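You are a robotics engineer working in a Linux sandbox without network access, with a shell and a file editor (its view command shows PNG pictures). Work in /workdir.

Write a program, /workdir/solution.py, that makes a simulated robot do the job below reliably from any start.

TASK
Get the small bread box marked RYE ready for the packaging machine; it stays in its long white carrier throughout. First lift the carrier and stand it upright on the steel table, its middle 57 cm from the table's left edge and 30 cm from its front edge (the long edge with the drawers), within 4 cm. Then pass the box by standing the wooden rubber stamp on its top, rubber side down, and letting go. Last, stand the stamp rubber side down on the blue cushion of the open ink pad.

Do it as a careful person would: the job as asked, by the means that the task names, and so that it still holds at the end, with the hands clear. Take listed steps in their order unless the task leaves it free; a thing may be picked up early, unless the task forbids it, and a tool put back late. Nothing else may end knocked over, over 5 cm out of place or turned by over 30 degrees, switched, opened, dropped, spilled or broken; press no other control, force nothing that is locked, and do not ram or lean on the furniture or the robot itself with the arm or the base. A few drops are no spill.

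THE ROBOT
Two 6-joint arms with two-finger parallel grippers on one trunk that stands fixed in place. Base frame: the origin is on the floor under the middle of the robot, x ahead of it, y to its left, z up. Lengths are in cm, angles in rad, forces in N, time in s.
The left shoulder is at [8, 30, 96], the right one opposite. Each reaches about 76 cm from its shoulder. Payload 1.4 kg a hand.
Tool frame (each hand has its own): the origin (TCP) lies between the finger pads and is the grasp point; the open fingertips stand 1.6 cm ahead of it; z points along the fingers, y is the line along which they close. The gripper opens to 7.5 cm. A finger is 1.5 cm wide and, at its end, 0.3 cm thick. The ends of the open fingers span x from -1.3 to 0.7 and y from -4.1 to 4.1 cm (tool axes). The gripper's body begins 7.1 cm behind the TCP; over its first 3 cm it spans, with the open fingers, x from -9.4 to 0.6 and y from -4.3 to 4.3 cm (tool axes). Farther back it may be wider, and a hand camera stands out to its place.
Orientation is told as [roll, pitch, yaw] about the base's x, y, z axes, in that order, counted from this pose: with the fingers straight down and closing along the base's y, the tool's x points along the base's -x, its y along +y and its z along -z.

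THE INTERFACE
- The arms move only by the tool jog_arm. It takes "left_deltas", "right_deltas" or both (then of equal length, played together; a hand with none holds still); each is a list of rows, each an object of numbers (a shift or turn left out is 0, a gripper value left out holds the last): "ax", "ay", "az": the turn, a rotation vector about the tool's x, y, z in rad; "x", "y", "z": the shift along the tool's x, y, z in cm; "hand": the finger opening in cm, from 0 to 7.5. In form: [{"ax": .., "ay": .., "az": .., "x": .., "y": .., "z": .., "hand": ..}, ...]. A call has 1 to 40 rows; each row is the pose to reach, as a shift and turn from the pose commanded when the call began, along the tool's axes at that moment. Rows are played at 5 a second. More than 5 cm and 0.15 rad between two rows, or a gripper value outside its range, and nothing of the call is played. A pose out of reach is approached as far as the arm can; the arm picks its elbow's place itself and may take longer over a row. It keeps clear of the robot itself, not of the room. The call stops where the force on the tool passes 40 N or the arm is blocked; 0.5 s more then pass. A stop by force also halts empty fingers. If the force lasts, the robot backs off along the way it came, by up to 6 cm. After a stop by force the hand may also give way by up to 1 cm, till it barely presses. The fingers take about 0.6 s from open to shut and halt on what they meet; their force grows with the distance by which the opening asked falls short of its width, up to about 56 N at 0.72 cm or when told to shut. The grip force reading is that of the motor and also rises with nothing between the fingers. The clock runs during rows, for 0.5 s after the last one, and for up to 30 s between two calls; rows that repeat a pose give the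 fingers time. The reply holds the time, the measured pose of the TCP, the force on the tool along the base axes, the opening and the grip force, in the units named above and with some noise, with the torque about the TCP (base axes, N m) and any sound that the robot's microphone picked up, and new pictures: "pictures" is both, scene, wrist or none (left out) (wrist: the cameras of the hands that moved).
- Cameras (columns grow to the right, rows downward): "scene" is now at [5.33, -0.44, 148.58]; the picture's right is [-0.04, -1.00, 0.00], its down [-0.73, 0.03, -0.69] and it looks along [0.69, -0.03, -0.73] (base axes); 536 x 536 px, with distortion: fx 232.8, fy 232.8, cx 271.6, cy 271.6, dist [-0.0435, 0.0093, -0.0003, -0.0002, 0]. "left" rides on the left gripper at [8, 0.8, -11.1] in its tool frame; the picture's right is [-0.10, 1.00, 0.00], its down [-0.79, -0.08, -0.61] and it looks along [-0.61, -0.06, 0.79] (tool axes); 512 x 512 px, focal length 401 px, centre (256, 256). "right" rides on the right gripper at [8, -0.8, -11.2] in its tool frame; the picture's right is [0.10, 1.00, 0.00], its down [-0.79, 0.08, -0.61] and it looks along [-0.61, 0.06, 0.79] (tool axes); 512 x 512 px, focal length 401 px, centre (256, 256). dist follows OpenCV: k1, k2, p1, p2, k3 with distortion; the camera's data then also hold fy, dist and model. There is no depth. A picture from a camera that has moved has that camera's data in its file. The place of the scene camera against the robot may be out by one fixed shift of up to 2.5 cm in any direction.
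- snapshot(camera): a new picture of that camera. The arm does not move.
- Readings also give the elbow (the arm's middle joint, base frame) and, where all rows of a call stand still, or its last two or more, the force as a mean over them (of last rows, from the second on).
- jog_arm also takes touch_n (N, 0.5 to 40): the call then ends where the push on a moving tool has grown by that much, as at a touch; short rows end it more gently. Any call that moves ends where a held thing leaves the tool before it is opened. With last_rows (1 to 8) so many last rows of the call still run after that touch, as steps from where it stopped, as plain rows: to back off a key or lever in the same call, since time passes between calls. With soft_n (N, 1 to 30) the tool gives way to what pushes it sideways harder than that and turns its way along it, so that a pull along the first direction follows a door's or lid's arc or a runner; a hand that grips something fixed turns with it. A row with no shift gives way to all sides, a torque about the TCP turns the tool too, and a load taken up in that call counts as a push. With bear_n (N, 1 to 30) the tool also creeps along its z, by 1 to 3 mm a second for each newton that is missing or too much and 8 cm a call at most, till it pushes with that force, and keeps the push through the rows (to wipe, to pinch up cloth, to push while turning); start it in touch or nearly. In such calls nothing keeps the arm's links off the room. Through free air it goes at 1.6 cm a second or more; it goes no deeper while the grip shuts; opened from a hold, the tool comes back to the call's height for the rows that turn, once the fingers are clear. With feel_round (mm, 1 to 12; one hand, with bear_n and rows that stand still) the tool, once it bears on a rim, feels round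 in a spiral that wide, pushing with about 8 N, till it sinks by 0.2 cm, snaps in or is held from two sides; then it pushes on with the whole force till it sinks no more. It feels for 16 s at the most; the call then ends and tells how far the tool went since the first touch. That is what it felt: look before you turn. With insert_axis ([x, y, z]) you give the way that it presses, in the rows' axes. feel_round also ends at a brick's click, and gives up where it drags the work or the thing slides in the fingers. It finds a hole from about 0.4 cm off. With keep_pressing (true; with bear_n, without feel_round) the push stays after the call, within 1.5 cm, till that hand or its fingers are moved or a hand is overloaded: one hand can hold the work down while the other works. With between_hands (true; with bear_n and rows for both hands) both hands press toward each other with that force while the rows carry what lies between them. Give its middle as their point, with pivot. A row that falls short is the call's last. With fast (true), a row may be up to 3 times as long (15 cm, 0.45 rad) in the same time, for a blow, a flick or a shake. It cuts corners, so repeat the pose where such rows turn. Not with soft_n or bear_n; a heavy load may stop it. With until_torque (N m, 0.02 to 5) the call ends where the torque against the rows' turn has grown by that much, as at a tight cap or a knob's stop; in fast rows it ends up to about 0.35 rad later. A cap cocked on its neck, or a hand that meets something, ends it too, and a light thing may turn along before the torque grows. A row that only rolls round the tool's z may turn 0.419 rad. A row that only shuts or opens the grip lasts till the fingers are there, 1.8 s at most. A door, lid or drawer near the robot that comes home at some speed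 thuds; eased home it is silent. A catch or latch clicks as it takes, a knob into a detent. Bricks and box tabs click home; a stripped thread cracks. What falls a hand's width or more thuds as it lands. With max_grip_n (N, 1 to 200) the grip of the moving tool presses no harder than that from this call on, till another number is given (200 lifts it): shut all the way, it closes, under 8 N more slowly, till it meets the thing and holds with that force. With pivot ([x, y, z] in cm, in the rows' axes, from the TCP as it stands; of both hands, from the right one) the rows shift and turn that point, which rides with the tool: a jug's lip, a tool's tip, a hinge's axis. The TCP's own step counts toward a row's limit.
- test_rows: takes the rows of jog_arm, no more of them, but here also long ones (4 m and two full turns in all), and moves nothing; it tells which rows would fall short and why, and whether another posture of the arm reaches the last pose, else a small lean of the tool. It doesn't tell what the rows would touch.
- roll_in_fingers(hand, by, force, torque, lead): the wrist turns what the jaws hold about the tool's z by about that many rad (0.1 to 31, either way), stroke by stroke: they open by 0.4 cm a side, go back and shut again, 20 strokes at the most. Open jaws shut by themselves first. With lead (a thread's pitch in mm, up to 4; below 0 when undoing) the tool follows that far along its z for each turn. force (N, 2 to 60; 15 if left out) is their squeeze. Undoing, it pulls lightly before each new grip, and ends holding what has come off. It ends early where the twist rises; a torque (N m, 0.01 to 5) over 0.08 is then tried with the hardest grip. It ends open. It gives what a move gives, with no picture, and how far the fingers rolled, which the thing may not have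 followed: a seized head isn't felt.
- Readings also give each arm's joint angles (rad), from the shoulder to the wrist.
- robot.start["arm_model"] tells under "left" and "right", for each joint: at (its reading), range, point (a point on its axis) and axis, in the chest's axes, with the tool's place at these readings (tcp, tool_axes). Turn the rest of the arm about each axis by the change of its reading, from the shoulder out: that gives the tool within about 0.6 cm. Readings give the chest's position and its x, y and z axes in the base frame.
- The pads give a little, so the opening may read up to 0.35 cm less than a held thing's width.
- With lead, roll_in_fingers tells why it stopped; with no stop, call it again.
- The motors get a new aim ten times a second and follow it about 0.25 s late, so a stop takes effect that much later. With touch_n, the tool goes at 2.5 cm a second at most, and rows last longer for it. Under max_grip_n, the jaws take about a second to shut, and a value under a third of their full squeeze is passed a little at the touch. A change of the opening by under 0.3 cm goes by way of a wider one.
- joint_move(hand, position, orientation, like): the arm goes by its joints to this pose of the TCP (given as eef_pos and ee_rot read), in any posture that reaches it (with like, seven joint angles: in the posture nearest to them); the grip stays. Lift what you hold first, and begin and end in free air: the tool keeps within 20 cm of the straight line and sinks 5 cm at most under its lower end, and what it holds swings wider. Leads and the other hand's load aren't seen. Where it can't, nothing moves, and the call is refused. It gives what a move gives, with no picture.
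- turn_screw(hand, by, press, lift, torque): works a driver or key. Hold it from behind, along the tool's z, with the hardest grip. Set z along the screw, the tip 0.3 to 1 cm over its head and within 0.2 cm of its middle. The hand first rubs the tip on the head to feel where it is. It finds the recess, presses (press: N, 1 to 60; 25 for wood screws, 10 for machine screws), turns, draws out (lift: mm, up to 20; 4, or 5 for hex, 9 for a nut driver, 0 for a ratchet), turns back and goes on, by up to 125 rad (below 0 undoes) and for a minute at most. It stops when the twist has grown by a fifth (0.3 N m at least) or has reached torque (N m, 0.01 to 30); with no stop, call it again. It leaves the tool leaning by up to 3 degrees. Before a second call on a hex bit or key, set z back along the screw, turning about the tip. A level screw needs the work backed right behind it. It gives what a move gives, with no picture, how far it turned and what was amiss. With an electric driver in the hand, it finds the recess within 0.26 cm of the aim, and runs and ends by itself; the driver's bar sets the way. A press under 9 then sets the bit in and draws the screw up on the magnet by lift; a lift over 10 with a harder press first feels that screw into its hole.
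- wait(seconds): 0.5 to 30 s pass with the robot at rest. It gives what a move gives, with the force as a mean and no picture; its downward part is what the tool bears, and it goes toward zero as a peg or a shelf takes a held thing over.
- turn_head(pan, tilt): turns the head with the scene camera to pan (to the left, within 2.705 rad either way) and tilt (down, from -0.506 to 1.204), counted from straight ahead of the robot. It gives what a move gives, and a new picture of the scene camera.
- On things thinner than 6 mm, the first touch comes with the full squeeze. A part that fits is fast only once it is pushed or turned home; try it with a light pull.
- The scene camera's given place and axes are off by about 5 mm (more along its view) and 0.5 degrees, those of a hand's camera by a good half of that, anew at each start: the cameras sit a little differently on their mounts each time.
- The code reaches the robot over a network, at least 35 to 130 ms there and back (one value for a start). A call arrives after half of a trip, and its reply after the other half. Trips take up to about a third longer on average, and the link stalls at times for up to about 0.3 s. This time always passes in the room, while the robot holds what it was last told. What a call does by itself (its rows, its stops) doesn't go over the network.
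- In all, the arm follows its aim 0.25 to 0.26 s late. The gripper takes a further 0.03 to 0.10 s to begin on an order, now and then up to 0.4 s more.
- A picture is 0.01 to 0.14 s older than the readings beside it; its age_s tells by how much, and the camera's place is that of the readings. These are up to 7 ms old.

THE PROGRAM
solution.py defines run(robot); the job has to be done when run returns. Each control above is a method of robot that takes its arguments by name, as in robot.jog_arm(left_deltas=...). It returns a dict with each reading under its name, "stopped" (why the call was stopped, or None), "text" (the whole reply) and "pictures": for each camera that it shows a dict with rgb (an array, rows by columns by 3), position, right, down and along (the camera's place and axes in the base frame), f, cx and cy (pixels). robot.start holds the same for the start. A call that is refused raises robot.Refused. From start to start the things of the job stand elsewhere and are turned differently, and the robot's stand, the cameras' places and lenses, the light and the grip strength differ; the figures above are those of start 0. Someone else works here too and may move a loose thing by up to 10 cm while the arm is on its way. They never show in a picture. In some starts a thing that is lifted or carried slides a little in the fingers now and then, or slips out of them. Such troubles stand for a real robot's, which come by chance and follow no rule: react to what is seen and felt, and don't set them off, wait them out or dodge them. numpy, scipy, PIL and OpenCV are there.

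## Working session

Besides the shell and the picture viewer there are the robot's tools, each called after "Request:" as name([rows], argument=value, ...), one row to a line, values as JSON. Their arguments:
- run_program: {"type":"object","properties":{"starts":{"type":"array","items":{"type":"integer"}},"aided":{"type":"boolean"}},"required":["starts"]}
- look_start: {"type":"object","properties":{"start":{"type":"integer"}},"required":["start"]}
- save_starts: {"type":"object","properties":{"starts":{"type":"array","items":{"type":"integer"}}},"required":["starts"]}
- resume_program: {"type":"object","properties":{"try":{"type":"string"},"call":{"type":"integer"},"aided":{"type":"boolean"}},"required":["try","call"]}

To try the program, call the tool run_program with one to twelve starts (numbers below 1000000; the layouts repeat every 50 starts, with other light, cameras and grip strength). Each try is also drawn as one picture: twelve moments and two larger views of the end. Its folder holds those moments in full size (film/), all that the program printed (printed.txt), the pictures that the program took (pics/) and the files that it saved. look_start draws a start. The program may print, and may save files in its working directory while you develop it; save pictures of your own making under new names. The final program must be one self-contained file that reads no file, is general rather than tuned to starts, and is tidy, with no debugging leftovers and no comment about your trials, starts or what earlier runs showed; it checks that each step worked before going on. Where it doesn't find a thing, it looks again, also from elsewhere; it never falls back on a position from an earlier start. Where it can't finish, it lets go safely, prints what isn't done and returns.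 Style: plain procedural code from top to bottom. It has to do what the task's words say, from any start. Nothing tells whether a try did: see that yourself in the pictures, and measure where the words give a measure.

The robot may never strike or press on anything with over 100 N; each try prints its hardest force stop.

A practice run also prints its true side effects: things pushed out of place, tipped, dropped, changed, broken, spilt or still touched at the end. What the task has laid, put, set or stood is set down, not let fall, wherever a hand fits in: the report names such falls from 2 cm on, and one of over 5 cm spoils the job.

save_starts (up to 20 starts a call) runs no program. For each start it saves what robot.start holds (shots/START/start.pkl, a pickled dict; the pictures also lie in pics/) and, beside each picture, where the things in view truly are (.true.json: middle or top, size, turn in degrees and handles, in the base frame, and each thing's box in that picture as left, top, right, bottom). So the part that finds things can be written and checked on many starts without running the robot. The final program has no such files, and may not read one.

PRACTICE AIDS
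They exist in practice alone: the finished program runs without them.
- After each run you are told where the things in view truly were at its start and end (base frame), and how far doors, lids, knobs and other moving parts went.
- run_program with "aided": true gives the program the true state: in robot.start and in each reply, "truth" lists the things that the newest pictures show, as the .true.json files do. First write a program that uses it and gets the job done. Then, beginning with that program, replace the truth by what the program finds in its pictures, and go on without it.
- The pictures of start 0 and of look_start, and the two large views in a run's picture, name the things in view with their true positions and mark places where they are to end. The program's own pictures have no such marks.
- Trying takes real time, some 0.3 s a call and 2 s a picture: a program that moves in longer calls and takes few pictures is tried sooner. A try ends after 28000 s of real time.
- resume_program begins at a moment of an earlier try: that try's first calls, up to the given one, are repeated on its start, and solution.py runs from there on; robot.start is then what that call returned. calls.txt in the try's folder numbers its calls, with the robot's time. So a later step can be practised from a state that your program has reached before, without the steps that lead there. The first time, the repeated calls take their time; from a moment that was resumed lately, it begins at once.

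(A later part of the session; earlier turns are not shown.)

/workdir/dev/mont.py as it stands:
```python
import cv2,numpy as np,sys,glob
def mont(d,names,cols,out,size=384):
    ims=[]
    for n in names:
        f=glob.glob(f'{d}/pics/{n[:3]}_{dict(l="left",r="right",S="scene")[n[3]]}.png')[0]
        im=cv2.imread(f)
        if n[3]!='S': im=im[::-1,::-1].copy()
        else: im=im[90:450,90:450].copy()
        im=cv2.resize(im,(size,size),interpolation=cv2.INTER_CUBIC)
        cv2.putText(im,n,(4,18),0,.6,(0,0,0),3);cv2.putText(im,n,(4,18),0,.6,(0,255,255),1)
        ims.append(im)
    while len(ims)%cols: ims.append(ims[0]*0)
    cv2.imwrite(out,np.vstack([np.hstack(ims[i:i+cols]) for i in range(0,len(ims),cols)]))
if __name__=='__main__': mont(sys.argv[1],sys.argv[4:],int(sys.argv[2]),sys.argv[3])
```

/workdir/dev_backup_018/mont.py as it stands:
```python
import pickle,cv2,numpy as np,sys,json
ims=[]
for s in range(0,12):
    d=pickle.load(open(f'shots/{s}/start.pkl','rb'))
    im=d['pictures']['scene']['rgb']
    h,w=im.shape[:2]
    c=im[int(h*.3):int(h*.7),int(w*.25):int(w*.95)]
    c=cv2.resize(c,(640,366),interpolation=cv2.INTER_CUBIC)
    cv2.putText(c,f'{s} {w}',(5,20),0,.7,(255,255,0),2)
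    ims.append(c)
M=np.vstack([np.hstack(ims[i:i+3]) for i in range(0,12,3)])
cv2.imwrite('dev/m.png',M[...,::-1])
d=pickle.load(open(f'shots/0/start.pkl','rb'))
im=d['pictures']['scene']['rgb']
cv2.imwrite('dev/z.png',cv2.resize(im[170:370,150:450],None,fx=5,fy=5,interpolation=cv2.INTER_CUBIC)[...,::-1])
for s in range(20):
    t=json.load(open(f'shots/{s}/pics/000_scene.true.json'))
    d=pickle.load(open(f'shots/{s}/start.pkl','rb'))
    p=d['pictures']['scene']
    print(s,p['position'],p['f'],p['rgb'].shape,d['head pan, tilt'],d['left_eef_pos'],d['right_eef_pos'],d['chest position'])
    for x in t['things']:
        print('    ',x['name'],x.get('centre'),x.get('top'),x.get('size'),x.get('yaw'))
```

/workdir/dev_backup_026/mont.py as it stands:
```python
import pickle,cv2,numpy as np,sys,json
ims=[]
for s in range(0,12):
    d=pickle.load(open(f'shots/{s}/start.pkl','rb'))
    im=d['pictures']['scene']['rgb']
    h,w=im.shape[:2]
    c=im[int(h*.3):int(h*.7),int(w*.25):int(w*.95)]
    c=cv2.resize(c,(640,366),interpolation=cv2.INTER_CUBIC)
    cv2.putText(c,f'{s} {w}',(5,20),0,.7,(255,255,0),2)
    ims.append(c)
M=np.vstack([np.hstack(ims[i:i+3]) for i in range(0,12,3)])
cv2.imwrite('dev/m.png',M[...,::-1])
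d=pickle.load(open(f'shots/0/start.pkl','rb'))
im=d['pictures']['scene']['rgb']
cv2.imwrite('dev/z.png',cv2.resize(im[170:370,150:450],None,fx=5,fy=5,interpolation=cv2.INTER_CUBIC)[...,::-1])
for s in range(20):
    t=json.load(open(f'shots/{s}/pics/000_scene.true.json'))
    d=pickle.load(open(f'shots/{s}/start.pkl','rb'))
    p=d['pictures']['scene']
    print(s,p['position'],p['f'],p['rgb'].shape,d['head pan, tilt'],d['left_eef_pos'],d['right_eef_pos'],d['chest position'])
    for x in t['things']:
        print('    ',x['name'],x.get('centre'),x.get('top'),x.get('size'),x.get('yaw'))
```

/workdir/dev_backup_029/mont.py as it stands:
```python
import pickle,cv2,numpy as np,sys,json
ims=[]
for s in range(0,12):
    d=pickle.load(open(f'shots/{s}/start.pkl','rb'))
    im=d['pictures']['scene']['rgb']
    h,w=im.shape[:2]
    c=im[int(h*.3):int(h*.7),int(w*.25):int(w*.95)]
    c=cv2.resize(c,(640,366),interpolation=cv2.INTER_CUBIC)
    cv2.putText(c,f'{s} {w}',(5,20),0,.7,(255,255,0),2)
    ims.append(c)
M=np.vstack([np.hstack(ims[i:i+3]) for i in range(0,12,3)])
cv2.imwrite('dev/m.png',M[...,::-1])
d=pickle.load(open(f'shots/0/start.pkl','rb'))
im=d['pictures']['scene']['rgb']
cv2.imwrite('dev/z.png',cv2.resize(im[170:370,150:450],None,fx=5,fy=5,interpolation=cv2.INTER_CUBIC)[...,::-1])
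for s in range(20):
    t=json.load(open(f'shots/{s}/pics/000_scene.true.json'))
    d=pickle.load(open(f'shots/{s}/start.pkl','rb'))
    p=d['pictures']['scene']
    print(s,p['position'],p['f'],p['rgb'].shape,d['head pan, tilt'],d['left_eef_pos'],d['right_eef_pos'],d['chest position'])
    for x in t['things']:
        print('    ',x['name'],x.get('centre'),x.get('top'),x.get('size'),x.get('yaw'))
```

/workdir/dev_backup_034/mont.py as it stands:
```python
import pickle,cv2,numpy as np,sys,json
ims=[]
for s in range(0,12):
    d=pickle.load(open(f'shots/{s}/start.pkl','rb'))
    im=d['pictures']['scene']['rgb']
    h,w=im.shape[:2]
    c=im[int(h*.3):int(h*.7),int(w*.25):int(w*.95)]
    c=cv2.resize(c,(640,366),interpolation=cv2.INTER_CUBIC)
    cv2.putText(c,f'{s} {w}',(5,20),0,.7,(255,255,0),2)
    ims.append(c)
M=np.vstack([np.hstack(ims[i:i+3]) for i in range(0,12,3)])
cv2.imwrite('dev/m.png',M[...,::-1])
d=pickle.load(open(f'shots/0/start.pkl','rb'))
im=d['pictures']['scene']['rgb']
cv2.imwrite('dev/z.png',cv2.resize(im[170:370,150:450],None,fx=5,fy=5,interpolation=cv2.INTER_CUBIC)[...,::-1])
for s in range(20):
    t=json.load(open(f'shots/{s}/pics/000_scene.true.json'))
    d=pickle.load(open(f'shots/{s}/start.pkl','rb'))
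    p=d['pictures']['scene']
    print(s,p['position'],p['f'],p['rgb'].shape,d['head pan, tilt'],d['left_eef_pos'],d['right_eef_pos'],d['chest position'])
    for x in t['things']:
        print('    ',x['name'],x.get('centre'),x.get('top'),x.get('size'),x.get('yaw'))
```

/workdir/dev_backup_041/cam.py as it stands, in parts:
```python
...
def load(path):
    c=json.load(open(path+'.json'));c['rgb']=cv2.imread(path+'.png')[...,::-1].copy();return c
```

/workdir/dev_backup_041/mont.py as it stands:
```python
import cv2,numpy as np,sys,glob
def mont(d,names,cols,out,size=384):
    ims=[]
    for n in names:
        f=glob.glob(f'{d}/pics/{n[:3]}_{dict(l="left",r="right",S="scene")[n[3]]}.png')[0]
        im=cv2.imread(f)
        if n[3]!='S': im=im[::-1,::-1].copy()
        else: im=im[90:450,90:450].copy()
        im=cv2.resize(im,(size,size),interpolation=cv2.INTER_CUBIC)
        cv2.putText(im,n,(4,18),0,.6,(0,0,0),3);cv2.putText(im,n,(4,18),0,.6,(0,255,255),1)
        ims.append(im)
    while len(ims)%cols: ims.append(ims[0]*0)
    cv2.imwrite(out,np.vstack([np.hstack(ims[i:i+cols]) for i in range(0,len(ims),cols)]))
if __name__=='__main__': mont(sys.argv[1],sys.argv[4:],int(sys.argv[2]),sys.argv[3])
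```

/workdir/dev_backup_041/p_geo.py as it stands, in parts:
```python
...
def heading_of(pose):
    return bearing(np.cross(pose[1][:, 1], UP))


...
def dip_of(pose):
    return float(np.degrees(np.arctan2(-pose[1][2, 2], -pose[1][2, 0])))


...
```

```bash
cd /workdir/runs; python3 /workdir/dev/mont.py 041_start45 5 /workdir/dev/a45.png 012r 019r 023r 040r 047r 051r 068r 075r 079r 096r 141r 149r 152r 155r 171r; grep -n "" 042_start45/log.txt | sed -n 1,70p | cut -c1-200
```

```text
1:      = walled loaf carrier [50.1, -10.1, 92.9] y0.0 t0
2:      = rubber stamp [47.3, 20.5, 89.9] y-40.0 t0
3:      = ink padT [64.7, 27.4, 87.4] y107.0 tNone
4:      = small white bread box [77.6, 31.0, 91.5] y-92.0 t0
5:#1 l [39.7, 29.9, 97.0] dip 89 hd -1 q 1.33 Fz -4 w 7.51 t 2
6:#1 r [30.7, -30.0, 97.1] dip 90 hd -0 q 1.78 Fz -4 w 7.51 t 2
7:#2 l [39.6, 29.9, 109.9] dip 36 hd 0 q 1.91 Fz 5 w 7.51 t 5
8:#2 r [30.7, -30.1, 110.0] dip 36 hd 0 q 2.04 Fz 2 w 7.51 t 5
9:#3 l [28.0, 48.0, 110.0] dip 35 hd 25 q 1.99 Fz 1 w 7.51 t 7
10:#3 r [27.8, -47.9, 109.6] dip 36 hd -25 q 2.00 Fz -1 w 7.51 t 7
11:#4 joint_move ['left', [28.0, 48.0, 110.0], [2.7755575615628914e-17, -0.9599310885968811, 0.43633231299858233], [-0.84, -0.543, 0.0, 1.991, 0.77, 1.246, -0.237]]
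12:#5 joint_move ['right', [28.0, -48.0, 110.0], [-2.7755575615628914e-17, -0.9599310885968811, -0.43633231299858233], [-0.841, -0.543, 0.0, 1.997, 0.78, 1.244, -0.243]]
13:#6 turn_head [0.08, 0.87]
14:>> survey {carrier: <51.5 -10.3 86.0 y-0 t0>, lid: <51.9 -10.1 97.5 y-1 t0>, cushion: <66.4 27.5 87.4 y107 t0>, boxes: (<80.1 31.1 86.0 y-1 t0>, <82.6 -45.9 86.0 y-3 t0>), stamp: <49.2 20.6 86.0 y1
15:#7 l [37.5, 2.9, 101.0] dip 43 hd 0 q 1.69 Fz -4 w 7.51 t 21
16:#7 r [37.1, -23.0, 100.7] dip 44 hd -0 q 2.17 Fz -3 w 7.51 t 21
17:#8 snapshot ['scene']
18:#9 snapshot ['left']
19:>> camera error (left, [0.16, 0.2, -0.11], 0.83)
20:#10 snapshot ['right']
21:>> camera error (right, [0.08, -0.2, -0.02], 0.89)
22:>> carrier by hands {left: <50.4 -10.4 86.4 y1 t2>, right: <49.8 -9.1 87.2 y1 t4>}
23:>> carry plan (<71.1 -9.7 86.0 y-0 t0>, {left: <-2.4 19.0 10.9 y180 t115>, right: <-1.9 -18.6 10.7 y180 t120>})
24:#11 l [47.5, 8.8, 100.1] dip 24 hd 1 q 2.01 Fz -0 w 7.51 t 26
25:#11 r [48.0, -27.8, 100.8] dip 27 hd 1 q 2.21 Fz -1 w 7.51 t 26
26:      = bread block [80.0, -45.0, 91.9] yNone tNone
27:#12 l [47.9, 8.4, 97.3] dip 23 hd 1 q 2.08 Fz 2 w 7.51 t 27
28:#12 r [48.3, -27.7, 97.7] dip 26 hd 1 q 2.30 Fz 2 w 7.51 t 27
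29:#13 l [47.9, 8.6, 97.2] dip 23 hd 1 q 2.09 Fz 2 w 0.77 t 29
30:#13 r [48.3, -28.2, 97.7] dip 27 hd 1 q 2.31 Fz 2 w 0.79 t 29
31:      = walled loaf carrier [50.1, -10.0, 92.9] y0.0 t0
32:#14 snapshot ['left']
33:#15 snapshot ['right']
34:#16 l [48.0, 8.6, 98.6] dip 24 hd 1 q 2.05 Fz -11 w 0.77 t 31
35:#16 r [48.4, -28.3, 99.0] dip 27 hd 1 q 2.26 Fz -9 w 0.79 t 31
36:      = walled loaf carrier [50.2, -10.1, 93.9] y0.0 t1
37:#17 snapshot ['left']
38:#18 snapshot ['right']
39:>> carry ({left: 2.02, right: 1.71}, {left: 0.00, right: 0.00})
40:#19 l [48.2, 8.6, 102.9] dip 24 hd 1 q 1.92 Fz -9 w 0.77 t 33
41:#19 r [48.6, -28.4, 103.4] dip 27 hd 1 q 2.11 Fz -8 w 0.77 t 33
42:      = walled loaf carrier [50.3, -10.1, 98.2] y0.0 t1
43:#20 snapshot ['left']
44:#21 snapshot ['right']
45:>> carry ({left: 2.02, right: 1.71}, {left: 0.00, right: 0.00})
46:#22 l [51.9, 8.8, 103.4] dip 23 hd 1 q 1.79 Fz -9 w 0.77 t 35
47:#22 r [52.4, -28.3, 103.7] dip 26 hd 1 q 1.98 Fz -8 w 0.77 t 35
48:      = walled loaf carrier [54.1, -9.9, 98.7] y0.0 t0
49:#23 snapshot ['left']
50:#24 snapshot ['right']
51:>> carry ({left: 2.02, right: 1.71}, {left: 0.00, right: 0.00})
52:#25 l [55.9, 8.8, 102.7] dip 23 hd 2 q 1.66 Fz -8 w 0.77 t 36
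53:#25 r [56.6, -28.3, 103.1] dip 26 hd 1 q 1.83 Fz -9 w 0.77 t 36
54:      = walled loaf carrier [58.3, -9.8, 98.1] y0.0 t0
55:#26 snapshot ['left']
56:      = walled loaf carrier [58.2, -9.8, 98.1] y0.0 t0
57:#27 snapshot ['right']
58:>> carry ({left: 2.02, right: 1.71}, {left: 0.00, right: 0.00})
59:#28 l [60.2, 8.8, 102.5] dip 23 hd 2 q 1.47 Fz -10 w 0.77 t 38
60:#28 r [61.0, -28.3, 102.8] dip 26 hd 1 q 1.65 Fz -8 w 0.79 t 38
61:      = walled loaf carrier [62.6, -9.8, 97.8] y0.0 t1
62:#29 snapshot ['left']
63:#30 snapshot ['right']
64:>> carry ({left: 2.02, right: 1.71}, {left: 0.01, right: 0.01})
65:#31 l [64.4, 8.6, 102.2] dip 22 hd 2 q 1.25 Fz -8 w 0.77 t 40
66:#31 r [65.4, -28.3, 102.2] dip 25 hd 2 q 1.43 Fz -9 w 0.77 t 40
67:      = walled loaf carrier [66.9, -10.0, 97.0] y1.0 t0
68:#32 snapshot ['left']
69:#33 snapshot ['right']
70:>> carry ({left: 2.02, right: 1.71}, {left: 0.51, right: 0.00})
```

View /workdir/dev/a45.png

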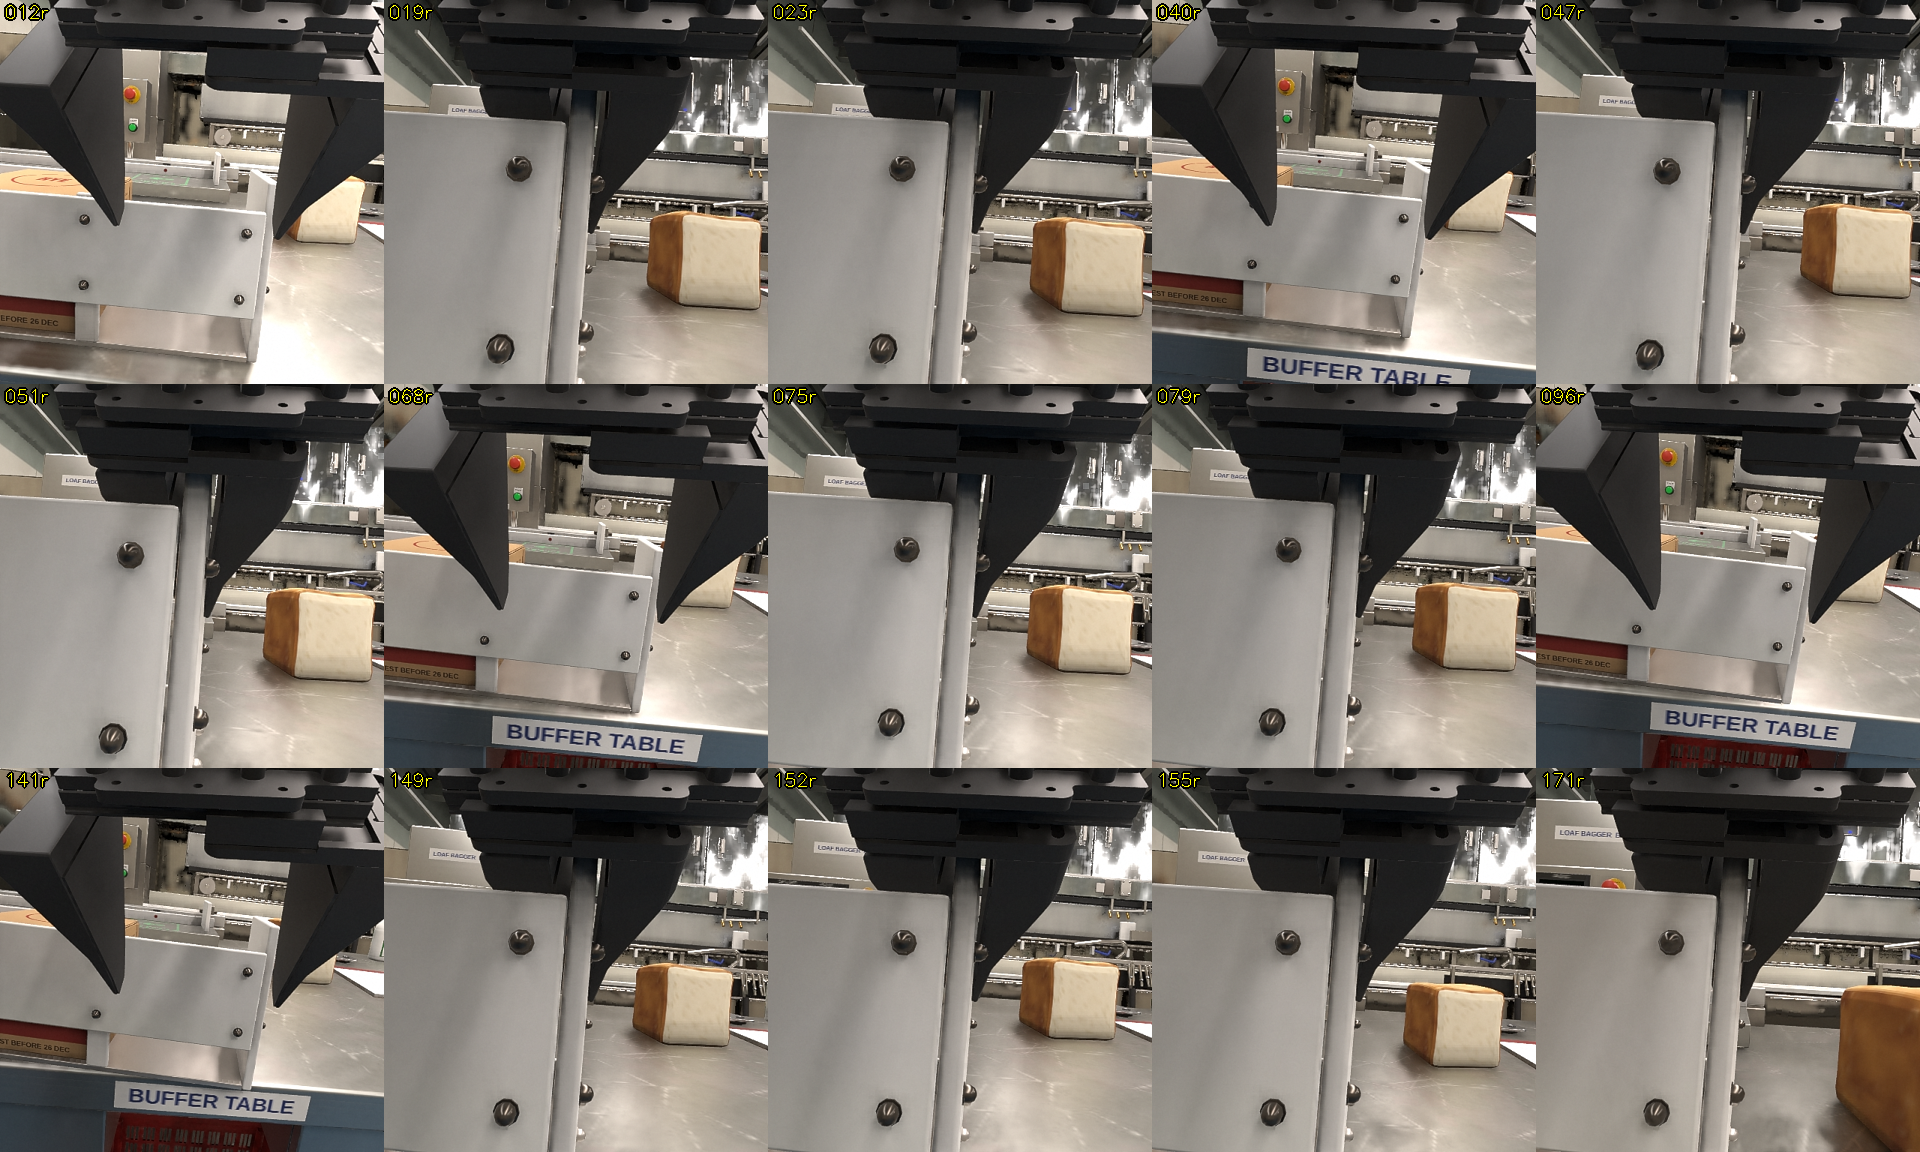

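Request:
resume_program(try="041_start45", call=75, aided=true)

```text
start 45: the program ran to its end; ended at 311 s after 113 calls; force stops 0; side effects: none; picture: runs/043_start45/film.png
truly, at the start (base frame, cm): walled loaf carrier middle [50.1, -10.1, 92.9], turned 0.0 degrees; buffer table top [80.0, -24.0, 86.0], turned -90.0 degrees; rubber stamp middle [47.3, 20.5, 89.9], turned -40.0 degrees; small rye bread box middle [50.6, -10.0, 92.0], turned -90.0 degrees; ink pad top [64.7, 27.4, 87.4], turned 107.0 degrees; ink pad middle [61.2, 26.3, 86.8], turned 107.0 degrees; tool drawer middle [57.5, 11.0, 74.3], slid to 0.0 (shut 0.0, open 36.0); small white bread box middle [77.6, 31.0, 91.5], turned -92.0 degrees; supply drawer middle [57.5, -59.0, 74.3], slid to 0.0 (shut 0.0, open 36.0)
truly, at the end (base frame, cm): walled loaf carrier middle [70.9, -10.0, 92.9], turned -1.0 degrees; buffer table top [80.0, -24.0, 86.0], turned -90.0 degrees; rubber stamp middle [64.5, 27.8, 91.3], turned -73.0 degrees; small rye bread box middle [71.4, -9.8, 92.0], turned -92.0 degrees; ink pad top [64.7, 27.4, 87.4], turned 107.0 degrees
truly, parts that move: tool drawer slides from 0 (shut) to 360 (open) mm: 0 at the start, 0 to 0 on the way, 0 at the end; supply drawer slides from 0 (shut) to 360 (open) mm: 0 at the start, 0 to 0 on the way, 0 at the end; feed pusher slides from 0 (shut) to 1280 (open) mm: 0 at the start, 0 to 0 on the way, 0 at the end
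Done.
```

```bash
cd /workdir/dev; cat p_geo.py
```

```text
# ---------------------------------------------------------------- geometry

def turn(yaw):
    return Rotation.from_euler("z", yaw, degrees=True).as_matrix()


def spin(vector):
    return Rotation.from_rotvec(vector).as_matrix()


def from_readings(angles):
    return Rotation.from_euler("xyz", angles).as_matrix() @ np.diag([-1.0, 1.0, -1.0])


def attitude(dip, heading):
    """Jaws level, fingers pointing along the heading and dipping below the horizontal."""
    return from_readings(np.radians([0.0, dip - 90.0, heading]))


def bearing(vector):
    return float(np.degrees(np.arctan2(vector[1], vector[0])))


def yaw_of(pose):
    return bearing(pose[1][:, 0])


def wrap(angle, period=180.0):
    return (angle + period / 2) % period - period / 2


def unit(vector):
    return vector / np.linalg.norm(vector, axis=-1, keepdims=True)


def between(start, end, share):
    twist = Rotation.from_matrix(end[1] @ start[1].T).as_rotvec()
    return start[0] + (end[0] - start[0]) * share, spin(twist * share) @ start[1]


def shifted(pose, shift):
    return pose[0] + np.asarray(shift, float), pose[1]


def heading_of(pose):
    return bearing(np.cross(pose[1][:, 1], UP))


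def backed_off(pose, back, up):
    return shifted(pose, turn(heading_of(pose)) @ [-back, 0.0, up])


def dip_of(pose):
    return float(np.degrees(np.arctan2(-pose[1][2, 2], -pose[1][2, 0])))


def drawn_back(pose, distance):
    """A pose on the way to a grip, which a flat hand comes to from the front and a steep one from above."""
    rise = np.radians(np.interp(dip_of(pose), (42, 50), (19, 75)))
    return backed_off(pose, distance * np.cos(rise), distance * np.sin(rise))


def gap(one, other):
    """The distance between two poses, seen from above."""
    return float(np.linalg.norm(one[0][:2] - other[0][:2]))


def placed(frame, pose):
    return frame[0] + frame[1] @ pose[0], frame[1] @ pose[1]


def relative(frame, pose):
    return frame[1].T @ (pose[0] - frame[0]), frame[1].T @ pose[1]


def tilt_of(pose):
    return float(np.degrees(np.arccos(np.clip(pose[1][2, 2], -1, 1))))


def toward_arm(hand, point):
    """The level direction from a point to the axis that this hand's arm swivels about."""
    return unit((SWIVEL[hand] - point) * [1, 1, 0])


def arm_shape(hand, pose):
    """Wrist, elbow and shoulder points for a tool pose, their common axis, and the wrist's bend and roll in rad."""
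    position, axes = pose
    hinge = position + axes @ WRIST_IN_TOOL
    outward = -toward_arm(hand, hinge)
    side = np.cross(UP, outward)
    link = unit(axes[:, 2] - side * (axes[:, 2] @ side))
    wrist, shoulder = hinge - WRIST_LINK * link, SWIVEL[hand] + 2.0 * outward
    span = np.linalg.norm(wrist - shoulder)
    rise = np.arccos(np.clip((UPPER_ARM ** 2 + span ** 2 - FOREARM ** 2) / (2 * UPPER_ARM * span), -1, 1))
    elbow = shoulder + UPPER_ARM * spin(-side * rise) @ unit(wrist - shoulder)
    forearm = unit(wrist - elbow)
    bend = np.arctan2(np.cross(forearm, link) @ side, forearm @ link) - 0.24
    return (wrist, elbow, shoulder), side, bend, np.arccos(np.clip(axes[:, 0] @ np.cross(side, link), -1, 1))


def spare_reach(hand, pose):
    wrist, _, shoulder = arm_shape(hand, pose)[0]
    return UPPER_ARM + FOREARM - np.linalg.norm(wrist - shoulder)


def in_reach(hand, pose, spare=0.15):
    """The pose, drawn toward the shoulder and pitched as far as the arm needs."""
    nearer = toward_arm(hand, pose[0])
    for _ in range(6):
        _, side, bend, _ = arm_shape(hand, pose)
        short, overbent = max(spare - spare_reach(hand, pose), 0.0), bend - np.clip(bend, -1.5, 1.5)
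        if short + abs(overbent) < 0.002:
            break
        pose = pose[0] + nearer * short, spin(-side * 0.7 * overbent) @ pose[1]
    return pose


def strain(hand, pose):
    """The cost of a posture: a stretched arm is weak and inexact."""
    _, side, bend, roll = arm_shape(hand, pose)
    spare = spare_reach(hand, pose)
    allowed = 0.1 < spare < 37.0 and abs(bend) < 1.48 and roll < 1.98 and abs(pose[1][:, 2] @ side) < 0.93
    return 3.0 * np.exp(-spare / 1.2) if allowed else np.inf


def against_sag(hand, pose, load):
    """The pose to command so that the soft joints give way to the wanted one under a load in N."""
    joints, side, _, _ = arm_shape(hand, pose)
    position, axes = pose
    for joint, stiffness in zip(joints, STIFFNESS):
        lever = np.cross(side, UP) @ (pose[0] - joint) + 2.0
        lift = spin(-side * load * lever / stiffness)
        position, axes = joint + lift @ (position - joint), lift @ axes
    return position, axes
```

```bash
cd /workdir/runs; ls -d 04*; sed -n 1,60p 043_start45/log.txt | cut -c1-220
```

```text
040_start602
040_start603
040_start604
040_start605
040_start606
040_start607
040_start608
040_start609
040_start610
040_start611
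040_start612
040_start614
041_start40
041_start41
041_start42
041_start43
041_start44
041_start45
041_start46
041_start47
041_start48
041_start49
042_start41
042_start42
042_start45
043_start45
      = walled loaf carrier [48.3, -8.4, 92.9] y-3.0 t0
      = rubber stamp [47.3, 20.5, 89.9] y-40.0 t0
      = ink padT [64.7, 27.4, 87.4] y107.0 tNone
#1 l [28.1, 48.0, 118.9] dip 35 hd 25 q 1.50 Fz -3 w 7.49 t 119
#1 r [27.8, -48.1, 118.0] dip 38 hd -25 q 1.50 Fz -4 w 7.47 t 119
#2 l [28.2, 47.9, 110.5] dip 35 hd -0 q 1.81 Fz 2 w 7.49 t 121
#2 r [27.8, -48.2, 110.5] dip 35 hd -0 q 1.80 Fz 1 w 7.47 t 121
#3 joint_move ['left', [28.0, 48.0, 110.0], [2.7755575615628914e-17, -0.9599310885968811, 0.43633231299858233], [-1.014, -0.358, 0.0, 1.815, 1.031, 0.806, -0.756]]
#4 joint_move ['right', [28.0, -48.0, 110.0], [-2.7755575615628914e-17, -0.9599310885968811, -0.43633231299858233], [-1.03, -0.347, 0.0, 1.801, 1.051, 0.803, -0.764]]
#5 turn_head [0.08, 0.87]
>> survey {carrier: <49.7 -8.6 86.0 y-3 t0>, lid: <50.1 -8.4 97.5 y-4 t0>, cushion: <66.4 27.4 87.4 y107 t0>, boxes: (<80.4 31.2 86.0 y-2 t0>, <82.7 -46.0 86.0 y-1 t0>), stamp: <49.2 20.6 86.0 y145 t0>}
#6 l [36.2, 5.5, 100.9] dip 43 hd -3 q 1.82 Fz -3 w 7.49 t 134
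#6 r [34.8, -20.6, 100.7] dip 43 hd -3 q 2.19 Fz 0 w 7.47 t 134
#7 snapshot ['scene']
#8 snapshot ['left']
>> camera error (left, [0.11, 0.19, -0.07], 0.84)
#9 snapshot ['right']
>> camera error (right, [0.02, -0.16, 0.01], 0.85)
>> carrier by hands {left: <48.5 -8.7 86.3 y-2 t2>, right: <47.8 -7.2 87.1 y-1 t4>}
>> carry plan (<71.0 -9.8 86.0 y-0 t0>, {left: <-2.4 19.0 10.9 y180 t115>, right: <-1.9 -18.6 10.7 y180 t120>})
#10 l [46.4, 10.6, 100.0] dip 25 hd -2 q 2.10 Fz -1 w 7.49 t 139
#10 r [45.1, -25.7, 100.4] dip 28 hd -1 q 2.29 Fz -1 w 7.47 t 139
      = small white bread box [77.6, 31.0, 91.5] y-92.0 t0
      = bread block [80.0, -45.0, 91.9] yNone tNone
#11 l [46.9, 10.3, 100.4] dip 24 hd -2 q 2.08 Fz -2 w 7.49 t 140
#11 r [45.6, -25.8, 101.0] dip 27 hd -1 q 2.27 Fz -2 w 7.47 t 140
#12 l [47.3, 10.1, 97.3] dip 24 hd -2 q 2.16 Fz 3 w 7.49 t 142
#12 r [45.9, -25.8, 98.0] dip 27 hd -1 q 2.36 Fz 2 w 7.47 t 142
#13 l [47.4, 10.4, 97.2] dip 24 hd -1 q 2.17 Fz 2 w 0.79 t 144
#13 r [45.9, -26.2, 97.9] dip 27 hd -2 q 2.37 Fz 2 w 0.79 t 144
      = walled loaf carrier [48.4, -8.2, 92.9] y-3.0 t0
#14 snapshot ['left']
#15 snapshot ['right']
#16 l [47.6, 10.4, 98.7] dip 24 hd -1 q 2.12 Fz -9 w 0.77 t 146
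#16 r [46.1, -26.4, 99.4] dip 27 hd -2 q 2.32 Fz -6 w 0.77 t 146
      = walled loaf carrier [48.5, -8.4, 94.2] y-3.0 t0
#17 snapshot ['left']
#18 snapshot ['right']
>> carry ({left: 2.16, right: 1.50}, {left: 0.03, right: 0.01})
#19 l [47.6, 10.5, 102.8] dip 24 hd -1 q 2.00 Fz -9 w 0.77 t 148
#19 r [46.1, -26.4, 103.5] dip 27 hd -2 q 2.17 Fz -8 w 0.77 t 148
      = walled loaf carrier [48.5, -8.2, 98.3] y-3.0 t1
#20 snapshot ['left']
#21 snapshot ['right']
>> carry ({left: 2.16, right: 1.50}, {left: 0.03, right: 0.02})
#22 l [51.8, 10.2, 103.6] dip 23 hd -1 q 1.85 Fz -7 w 0.77 t 150
#22 r [50.4, -26.8, 103.8] dip 26 hd -2 q 2.04 Fz -8 w 0.77 t 150
      = walled loaf carrier [52.7, -8.6, 98.7] y-3.0 t0
#23 snapshot ['left']
#24 snapshot ['right']
>> carry ({left: 2.16, right: 1.50}, {left: 0.42, right: 0.02})
#25 l [56.3, 9.9, 103.2] dip 23 hd -1 q 1.67 Fz -8 w 0.77 t 151
#25 r [55.1, -27.1, 103.5] dip 26 hd -1 q 1.87 Fz -8 w 0.77 t 151
      = walled loaf carrier [57.3, -8.8, 98.3] y-2.0 t0
#26 snapshot ['left']
#27 snapshot ['right']
>> carry ({left: 2.16, right: 1.50}, {left: 0.42, right: 0.02})
#28 l [60.8, 9.4, 102.8] dip 23 hd -1 q 1.46 Fz -7 w 0.77 t 153
#28 r [59.7, -27.5, 102.9] dip 26 hd -1 q 1.70 Fz -8 w 0.77 t 153
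      = walled loaf carrier [61.9, -9.3, 97.7] y-2.0 t0
```

```bash
cd /workdir/dev; cat > poses.py <<'E'
from lib import *
run=sys.argv[1]
CAM={'left':(np.array([8,0.8,-11.1]),np.array([[-0.10,1,0],[-0.79,-0.08,-0.61],[-0.61,-0.06,0.79]]).T),'right':(np.array([8,-0.8,-11.2]),np.array([[0.10,1,0],[-0.79,0.08,-0.61],[-0.61,0.06,0.79]]).T)}
for f in sorted(glob.glob(run+'/pics/*.json')):
    n=os.path.basename(f)[:-5]
    if 'true' in n or 'scene' in n or int(n[:3])>int(sys.argv[2]): continue
    c=json.load(open(f));h=n[4:]
    A=np.array([c['right'],c['down'],c['along']]).T
    R=Rotation.from_matrix(A@np.linalg.inv(CAM[h][1])).as_matrix();p=np.array(c['position'])-R@CAM[h][0]
    print(n,p.round(1),'dip %.1f hd %.1f roll %.1f'%(dip_of((p,R)),heading_of((p,R)),np.degrees(np.arcsin(R[2,1]))))
E
python3 poses.py ../runs/041_start45 185
```

```text
000_left [39.8 29.9 88.7] dip 89.7 hd -0.4 roll 0.4
000_right [ 30.8 -29.9  88.5] dip 89.1 hd -0.1 roll 0.6
011_left [ 37.4   3.  101. ] dip 42.9 hd 0.1 roll 0.3
012_right [ 37.1 -23.  100.7] dip 43.6 hd -0.0 roll 0.0
018_left [48.   8.6 97.4] dip 23.3 hd 1.3 roll -1.5
019_right [ 48.4 -28.2  97.6] dip 26.6 hd 0.9 roll -0.5
022_left [48.2  8.5 98.8] dip 23.6 hd 1.2 roll -1.9
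023_right [ 48.5 -28.3  99.1] dip 26.8 hd 0.8 roll -0.8
025_left [ 47.5   9.4 101.5] dip 26.6 hd 0.2 roll 3.1
039_left [ 35.3   4.8 100.9] dip 43.2 hd -1.0 roll 0.5
040_right [ 34.2 -21.3 100.2] dip 45.2 hd -0.9 roll -0.3
046_left [47.8  9.4 97.2] dip 23.9 hd -0.0 roll -1.5
047_right [ 47.5 -27.4  97.5] dip 28.6 hd 0.4 roll -0.1
050_left [47.8  9.3 98.2] dip 24.7 hd -0.0 roll -1.7
051_right [ 47.4 -27.6  98.4] dip 29.4 hd 0.2 roll -0.4
053_left [ 47.3  10.1 101.4] dip 26.9 hd -0.8 roll 3.3
067_left [ 35.    5.5 100.9] dip 43.2 hd -2.2 roll 0.2
068_right [ 33.  -20.4  99.9] dip 46.5 hd -2.0 roll -0.2
074_left [47.2 10.  97.2] dip 23.0 hd -1.1 roll -1.6
075_right [ 46.1 -26.6  97.2] dip 29.1 hd -1.5 roll 0.1
078_left [47.2 10.1 98.1] dip 24.0 hd -1.0 roll -1.6
079_right [ 45.9 -26.7  97.9] dip 30.4 hd -1.3 roll -0.1
081_left [ 47.   10.6 101.3] dip 25.9 hd -1.6 roll 2.6
095_left [ 34.7   6.3 100.9] dip 43.4 hd -2.6 roll 0.4
096_right [ 32.4 -19.8  99.2] dip 47.3 hd -2.5 roll -0.9
107_left [ 34.4   6.1 100.9] dip 43.4 hd -3.6 roll 0.6
108_right [ 31.7 -20.1  99.1] dip 47.5 hd -3.3 roll -0.8
118_left [ 34.6   6.4 101. ] dip 43.3 hd -3.6 roll 0.4
119_right [ 32.  -19.8  99.2] dip 47.3 hd -3.5 roll -0.7
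129_left [ 34.5   6.5 100.9] dip 43.3 hd -4.6 roll 0.5
130_right [ 31.4 -19.4  99.2] dip 47.4 hd -4.2 roll -0.9
140_left [ 34.5   6.6 100.9] dip 43.3 hd -4.8 roll 0.3
141_right [ 31.4 -19.4  99.2] dip 47.5 hd -4.9 roll -1.0
148_left [47.1 10.5 97.3] dip 22.3 hd -3.5 roll -1.6
149_right [ 44.2 -26.   97.2] dip 31.1 hd -4.0 roll 0.1
151_left [47.1 10.6 98.1] dip 23.4 hd -3.4 roll -1.3
152_right [ 44.1 -26.   97.7] dip 32.5 hd -3.8 roll 0.4
154_left [ 47.2  10.8 102.5] dip 23.9 hd -3.2 roll -1.3
155_right [ 44.4 -25.9 102. ] dip 33.0 hd -3.6 roll 0.4
157_left [ 51.2  10.6 103.3] dip 23.1 hd -2.7 roll -1.1
158_right [ 48.8 -26.3 102.2] dip 32.8 hd -3.1 roll 0.5
160_left [ 55.8  10.2 103.2] dip 22.8 hd -2.2 roll -0.8
161_right [ 53.7 -26.7 101.9] dip 32.4 hd -2.5 roll 0.6
163_left [ 60.3   9.7 102.6] dip 22.6 hd -1.4 roll -0.9
164_right [ 58.7 -27.2 101.5] dip 32.1 hd -1.7 roll 0.3
166_left [ 64.7   9.4 102.1] dip 22.4 hd -0.8 roll -1.0
167_right [ 63.6 -27.5 101.1] dip 32.0 hd -1.1 roll 0.1
170_left [ 69.3   8.9 101.7] dip 22.4 hd -0.4 roll -0.7
171_right [ 68.4 -27.9 100.6] dip 31.9 hd -0.6 roll 0.3
182_right [ 51.8 -10.3 101.2] dip 42.5 hd -0.1 roll 0.5
184_right [38.3 15.8 98.5] dip 39.4 hd 29.7 roll 0.6
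```

```bash
cd /workdir/runs; python3 /workdir/dev/mont.py 041_start41 6 /workdir/dev/a41.png 137r 140r 145r 152S 154r 157r 159r 165r 168r 178S 180r 182r 185S 187r 190r 192r 198r 200r 210r 212r 214r 217r 219r 222r; python3 /workdir/dev/mont.py 041_start41 6 /workdir/dev/b41.png 229S 231r 233r 236S 238r 240r 242r 249r 251r 261S 263r 265r 267S 269r 271r 273r 280r 282r 291r 296r 298r 303r 306S 367S; cd ../dev; python3 - <<'E'
import cv2
for n in 'ab':
    im=cv2.imread(f'{n}41.png'); cv2.imwrite(f'{n}41.png',cv2.resize(im,None,fx=.85,fy=.85,interpolation=cv2.INTER_AREA))
E
python3 poses.py ../runs/041_start41 310 | sed -n 18,200p | tr '\n' ';'; echo; sed -n 100,290p ../runs/041_start41/calls.txt | sed 's/jog_arm/j/;s/snapshot/S/;s/ s / /' | tr '\n' ';'
```

```text
038_right [ 60.6 -26.4 101.9] dip 26.8 hd -2.6 roll -0.1;040_left [ 64.8   8.3 100. ] dip 31.2 hd -2.3 roll -1.1;041_right [ 63.9 -28.7 101.4] dip 26.5 hd -2.8 roll -0.2;052_left [38.1 38.8 98.5] dip 39.5 hd 0.5 roll -0.0;054_left [45.8 38.1 93. ] dip 35.6 hd -0.4 roll -0.3;057_left [49.2 38.4 91.9] dip 35.6 hd -0.4 roll -0.3;060_left [49.3 38.4 94. ] dip 36.4 hd 0.0 roll -0.6;064_left [48.  -8.9 95.6] dip 35.2 hd -30.2 roll 0.0;076_left [41.7 -5.7 93.3] dip 33.9 hd -30.5 roll 0.2;080_right [ 50.5 -16.3 101.1] dip 42.7 hd 19.5 roll 0.1;083_right [ 37.9 -11.8  97.9] dip 40.4 hd 10.4 roll -0.1;085_right [45.2 -9.2 93.3] dip 30.4 hd 9.5 roll 0.1;088_right [48.7 -8.5 92.7] dip 30.2 hd 9.5 roll 0.2;091_right [48.8 -8.5 94.7] dip 31.3 hd 9.8 roll -0.3;103_right [ 50.6 -16.3 101. ] dip 42.8 hd 19.3 roll 0.1;105_right [ 46.  -36.4  98.7] dip 39.4 hd 29.5 roll -1.0;111_right [ 53.2 -31.3  97.3] dip 60.5 hd -35.1 roll -0.4;114_right [ 56.4 -33.5  94. ] dip 58.4 hd -35.2 roll 0.9;121_right [ 53.2 -31.4  98. ] dip 49.8 hd -35.1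 roll 0.5;124_right [ 56.9 -32.9  92.8] dip 49.2 hd -35.6 roll 0.5;129_right [ 59.7 -33.8  88.2] dip 49.8 hd -35.9 roll -0.5;137_right [ 53.1 -31.3  98. ] dip 59.6 hd -35.0 roll 0.3;140_right [ 56.4 -33.3  92.8] dip 59.0 hd -35.5 roll 0.2;145_right [ 57.4 -34.3  88.1] dip 58.9 hd -35.4 roll 0.2;154_right [ 53.2 -31.4  97.9] dip 49.6 hd -35.1 roll 0.5;157_right [ 57.5 -33.2  91.5] dip 49.2 hd -35.6 roll 0.4;159_right [ 57.6 -33.2  88.3] dip 49.1 hd -35.5 roll 0.5;165_right [ 57.3 -33.2  89.9] dip 49.4 hd -35.6 roll -0.7;168_right [ 44.2 -24.9  91.3] dip 51.1 hd 33.8 roll 0.3;180_right [ 53.5 -14.7 101.2] dip 42.4 hd 19.1 roll 0.1;182_right [ 31.  -24.1  98.1] dip 39.9 hd -19.9 roll 0.3;187_right [ 39.  -28.9  98.1] dip 96.1 hd 29.5 roll -1.5;190_right [ 44.  -26.3  91.1] dip 99.2 hd 30.3 roll -0.4;192_right [ 44.1 -25.4  87.8] dip 99.2 hd 30.3 roll -0.5;198_right [ 44.2 -25.5  90.1] dip 99.4 hd 30.5 roll -1.9;200_right [42.3 -9.2 96.1] dip -2.0 hd 0.3 roll -0.1;210_right [34.  -9.3 94.4] dip 30.0 hd 0.1 roll -0.7;212_right [ 53.5 -14.5 101.1] dip 42.5 hd 19.5 roll 0.1;214_right [ 33.2 -12.9  98.1] dip 40.4 hd 20.0 roll 0.2;217_right [ 40.3 -10.3  93. ] dip 22.4 hd 19.9 roll 0.2;219_right [43.7 -9.  93. ] dip 22.2 hd 19.8 roll 0.3;222_right [43.8 -9.  95. ] dip 23.4 hd 19.8 roll 0.0;231_right [ 53.6 -14.8 101.1] dip 42.6 hd 19.3 roll -0.0;233_right [ 43.3 -22.1  98. ] dip 40.6 hd 29.5 roll 0.3;238_right [ 50.8 -19.5  98. ] dip 49.4 hd 15.7 roll -0.1;240_right [ 54.5 -17.7  93.3] dip 49.2 hd 16.5 roll 0.0;242_right [ 55.2 -17.4  88.8] dip 49.3 hd 16.5 roll 0.0;249_right [ 55.  -17.5  90. ] dip 49.8 hd 15.9 roll -0.3;251_right [ 44.4 -27.   90.9] dip 50.7 hd 34.2 roll 0.4;263_right [ 52.9 -12.2 101.2] dip 42.2 hd 9.6 roll 0.1;265_right [ 31.9 -31.1  98.4] dip 39.6 hd 19.8 roll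 -0.2;269_right [ 39.7 -28.7  98.1] dip 91.3 hd 12.4 roll -0.2;271_right [ 44.2 -27.   92.4] dip 90.9 hd 13.0 roll -0.3;273_right [ 44.7 -26.3  88.4] dip 90.9 hd 13.0 roll -0.2;280_right [ 44.6 -26.4  89.7] dip 91.4 hd 13.1 roll -0.6;282_right [ 42.6 -27.3  95.6] dip 5.8 hd -14.9 roll -1.0;291_right [ 34.8 -25.3  94. ] dip 30.2 hd -14.8 roll -0.5;294_right [ 53.5 -14.5 101.2] dip 42.5 hd 19.6 roll -0.0;296_right [ 32.9 -27.3  98.3] dip 39.6 hd 0.4 roll 0.1;298_right [ 40.6 -27.7  93.3] dip 22.7 hd -0.2 roll 0.3;300_right [ 43.8 -27.5  92.8] dip 22.8 hd -0.2 roll 0.3;303_right [ 43.9 -27.5  95.2] dip 23.3 hd -0.2 roll 0.3;305_right [ 68.2  -9.  107.6] dip 22.3 hd 20.1 roll 0.5;
100 203.5 S;101 205.7 j;102 206.9 j;103 208.0 j;104 209.2 j;105 209.3 S;106 210.8 j;107 212.8 j;108 221.4 j;109 224.2 j;110 225.2 turn_head;111 232.9 j;112 233.0 S;113 243.9 j;114 243.9 S;115 246.1 j;116 247.3 j;117 248.5 j;118 249.7 j;119 249.7 S;120 251.3 j;121 252.4 j;122 253.6 j;123 255.6 j;124 258.8 j;125 259.9 turn_head;126 267.2 j;127 267.3 S;128 281.6 j;129 281.6 S;130 283.7 j;131 283.8 S;132 285.8 j;133 287.1 j;134 288.3 j;135 290.9 j;136 292.5 j;137 292.6 S;138 299.1 j;139 299.2 S;140 300.7 j;141 302.1 j;142 303.5 j;143 304.9 j;144 306.2 j;145 307.6 j;146 309.4 j;147 311.1 j;148 313.9 j;149 315.0 turn_head;150 324.2 j;151 324.3 S;152 326.7 j;153 326.8 S;154 337.8 j;155 338.9 turn_head;156 348.1 j;157 348.2 S;158 359.1 j;159 359.2 S;160 361.2 j;161 361.3 S;162 363.0 j;163 364.4 j;164 365.6 j;165 368.4 j;166 369.9 j;167 370.0 S;168 376.4 j;169 376.4 S;170 378.2 j;171 379.6 j;172 381.0 j;173 382.3 j;174 383.5 j;175 385.1 j;176 386.7 j;177 389.7 j;178 389.7 S;179 395.5 j;180 395.6 S;181 397.8 j;182 397.9 S;183 401.3 j;184 401.4 S;185 404.2 j;186 404.2 S;187 407.3 j;188 408.9 j;189 409.0 S;190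 411.5 j;191 412.2 j;192 414.2 j;193 416.0 j;194 419.2 j;195 419.9 joint_move;196 421.0 turn_head;197 430.8 j;198 430.9 S;199 432.7 j;200 432.8 S;201 444.5 j;202 445.6 turn_head;203 453.2 j;204 453.3 S;205 464.1 j;206 464.2 S;207 466.4 j;208 466.5 S;209 468.3 j;210 469.6 j;211 470.8 j;212 473.4 j;213 474.9 j;214 475.0 S;215 477.8 j;216 477.9 S;217 479.4 j;218 480.8 j;219 482.2 j;220 483.6 j;221 484.9 j;222 486.1 j;223 487.7 j;224 489.5 j;225 492.3 j;226 493.3 turn_head;227 503.2 j;228 503.3 S;229 505.9 j;230 506.0 S;231 517.9 j;232 518.9 turn_head;233 528.5 j;234 528.6 S;235 540.2 j;236 540.3 S;237 542.4 j;238 542.4 S;239 544.3 j;240 545.7 j;241 546.9 j;242 549.6 j;243 551.2 j;244 551.3 S;245 556.9 j;246 557.0 S;247 558.6 j;248 559.9 j;249 561.3 j;250 562.7 j;251 563.9 j;252 565.6 j;253 567.2 j;254 569.8 j;255 569.8 S;256 575.8 j;257 575.9 S;258 578.4 j;259 578.4 S;260 581.9 j;261 581.9 S;262 584.7 j;263 584.8 S;264 587.7 j;265 589.3 j;266 589.5 S;267 595.5 j;268 595.6 S;269 596.1 S;270 598.4 j;271 599.8 j;272 601.4 j;273 602.5 j;274 604.3 j;275 606.5 j;276 608.1 j;277 608.2 S;278 614.1 j;279 615.2 turn_head;280 624.2 j;281 624.3 S;282 628.2 j;283 628.3 S;284 631.5 j;285 631.6 S;286 634.6 j;287 636.4 j;288 636.5 S;289 642.6 j;290 642.6 S;
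```

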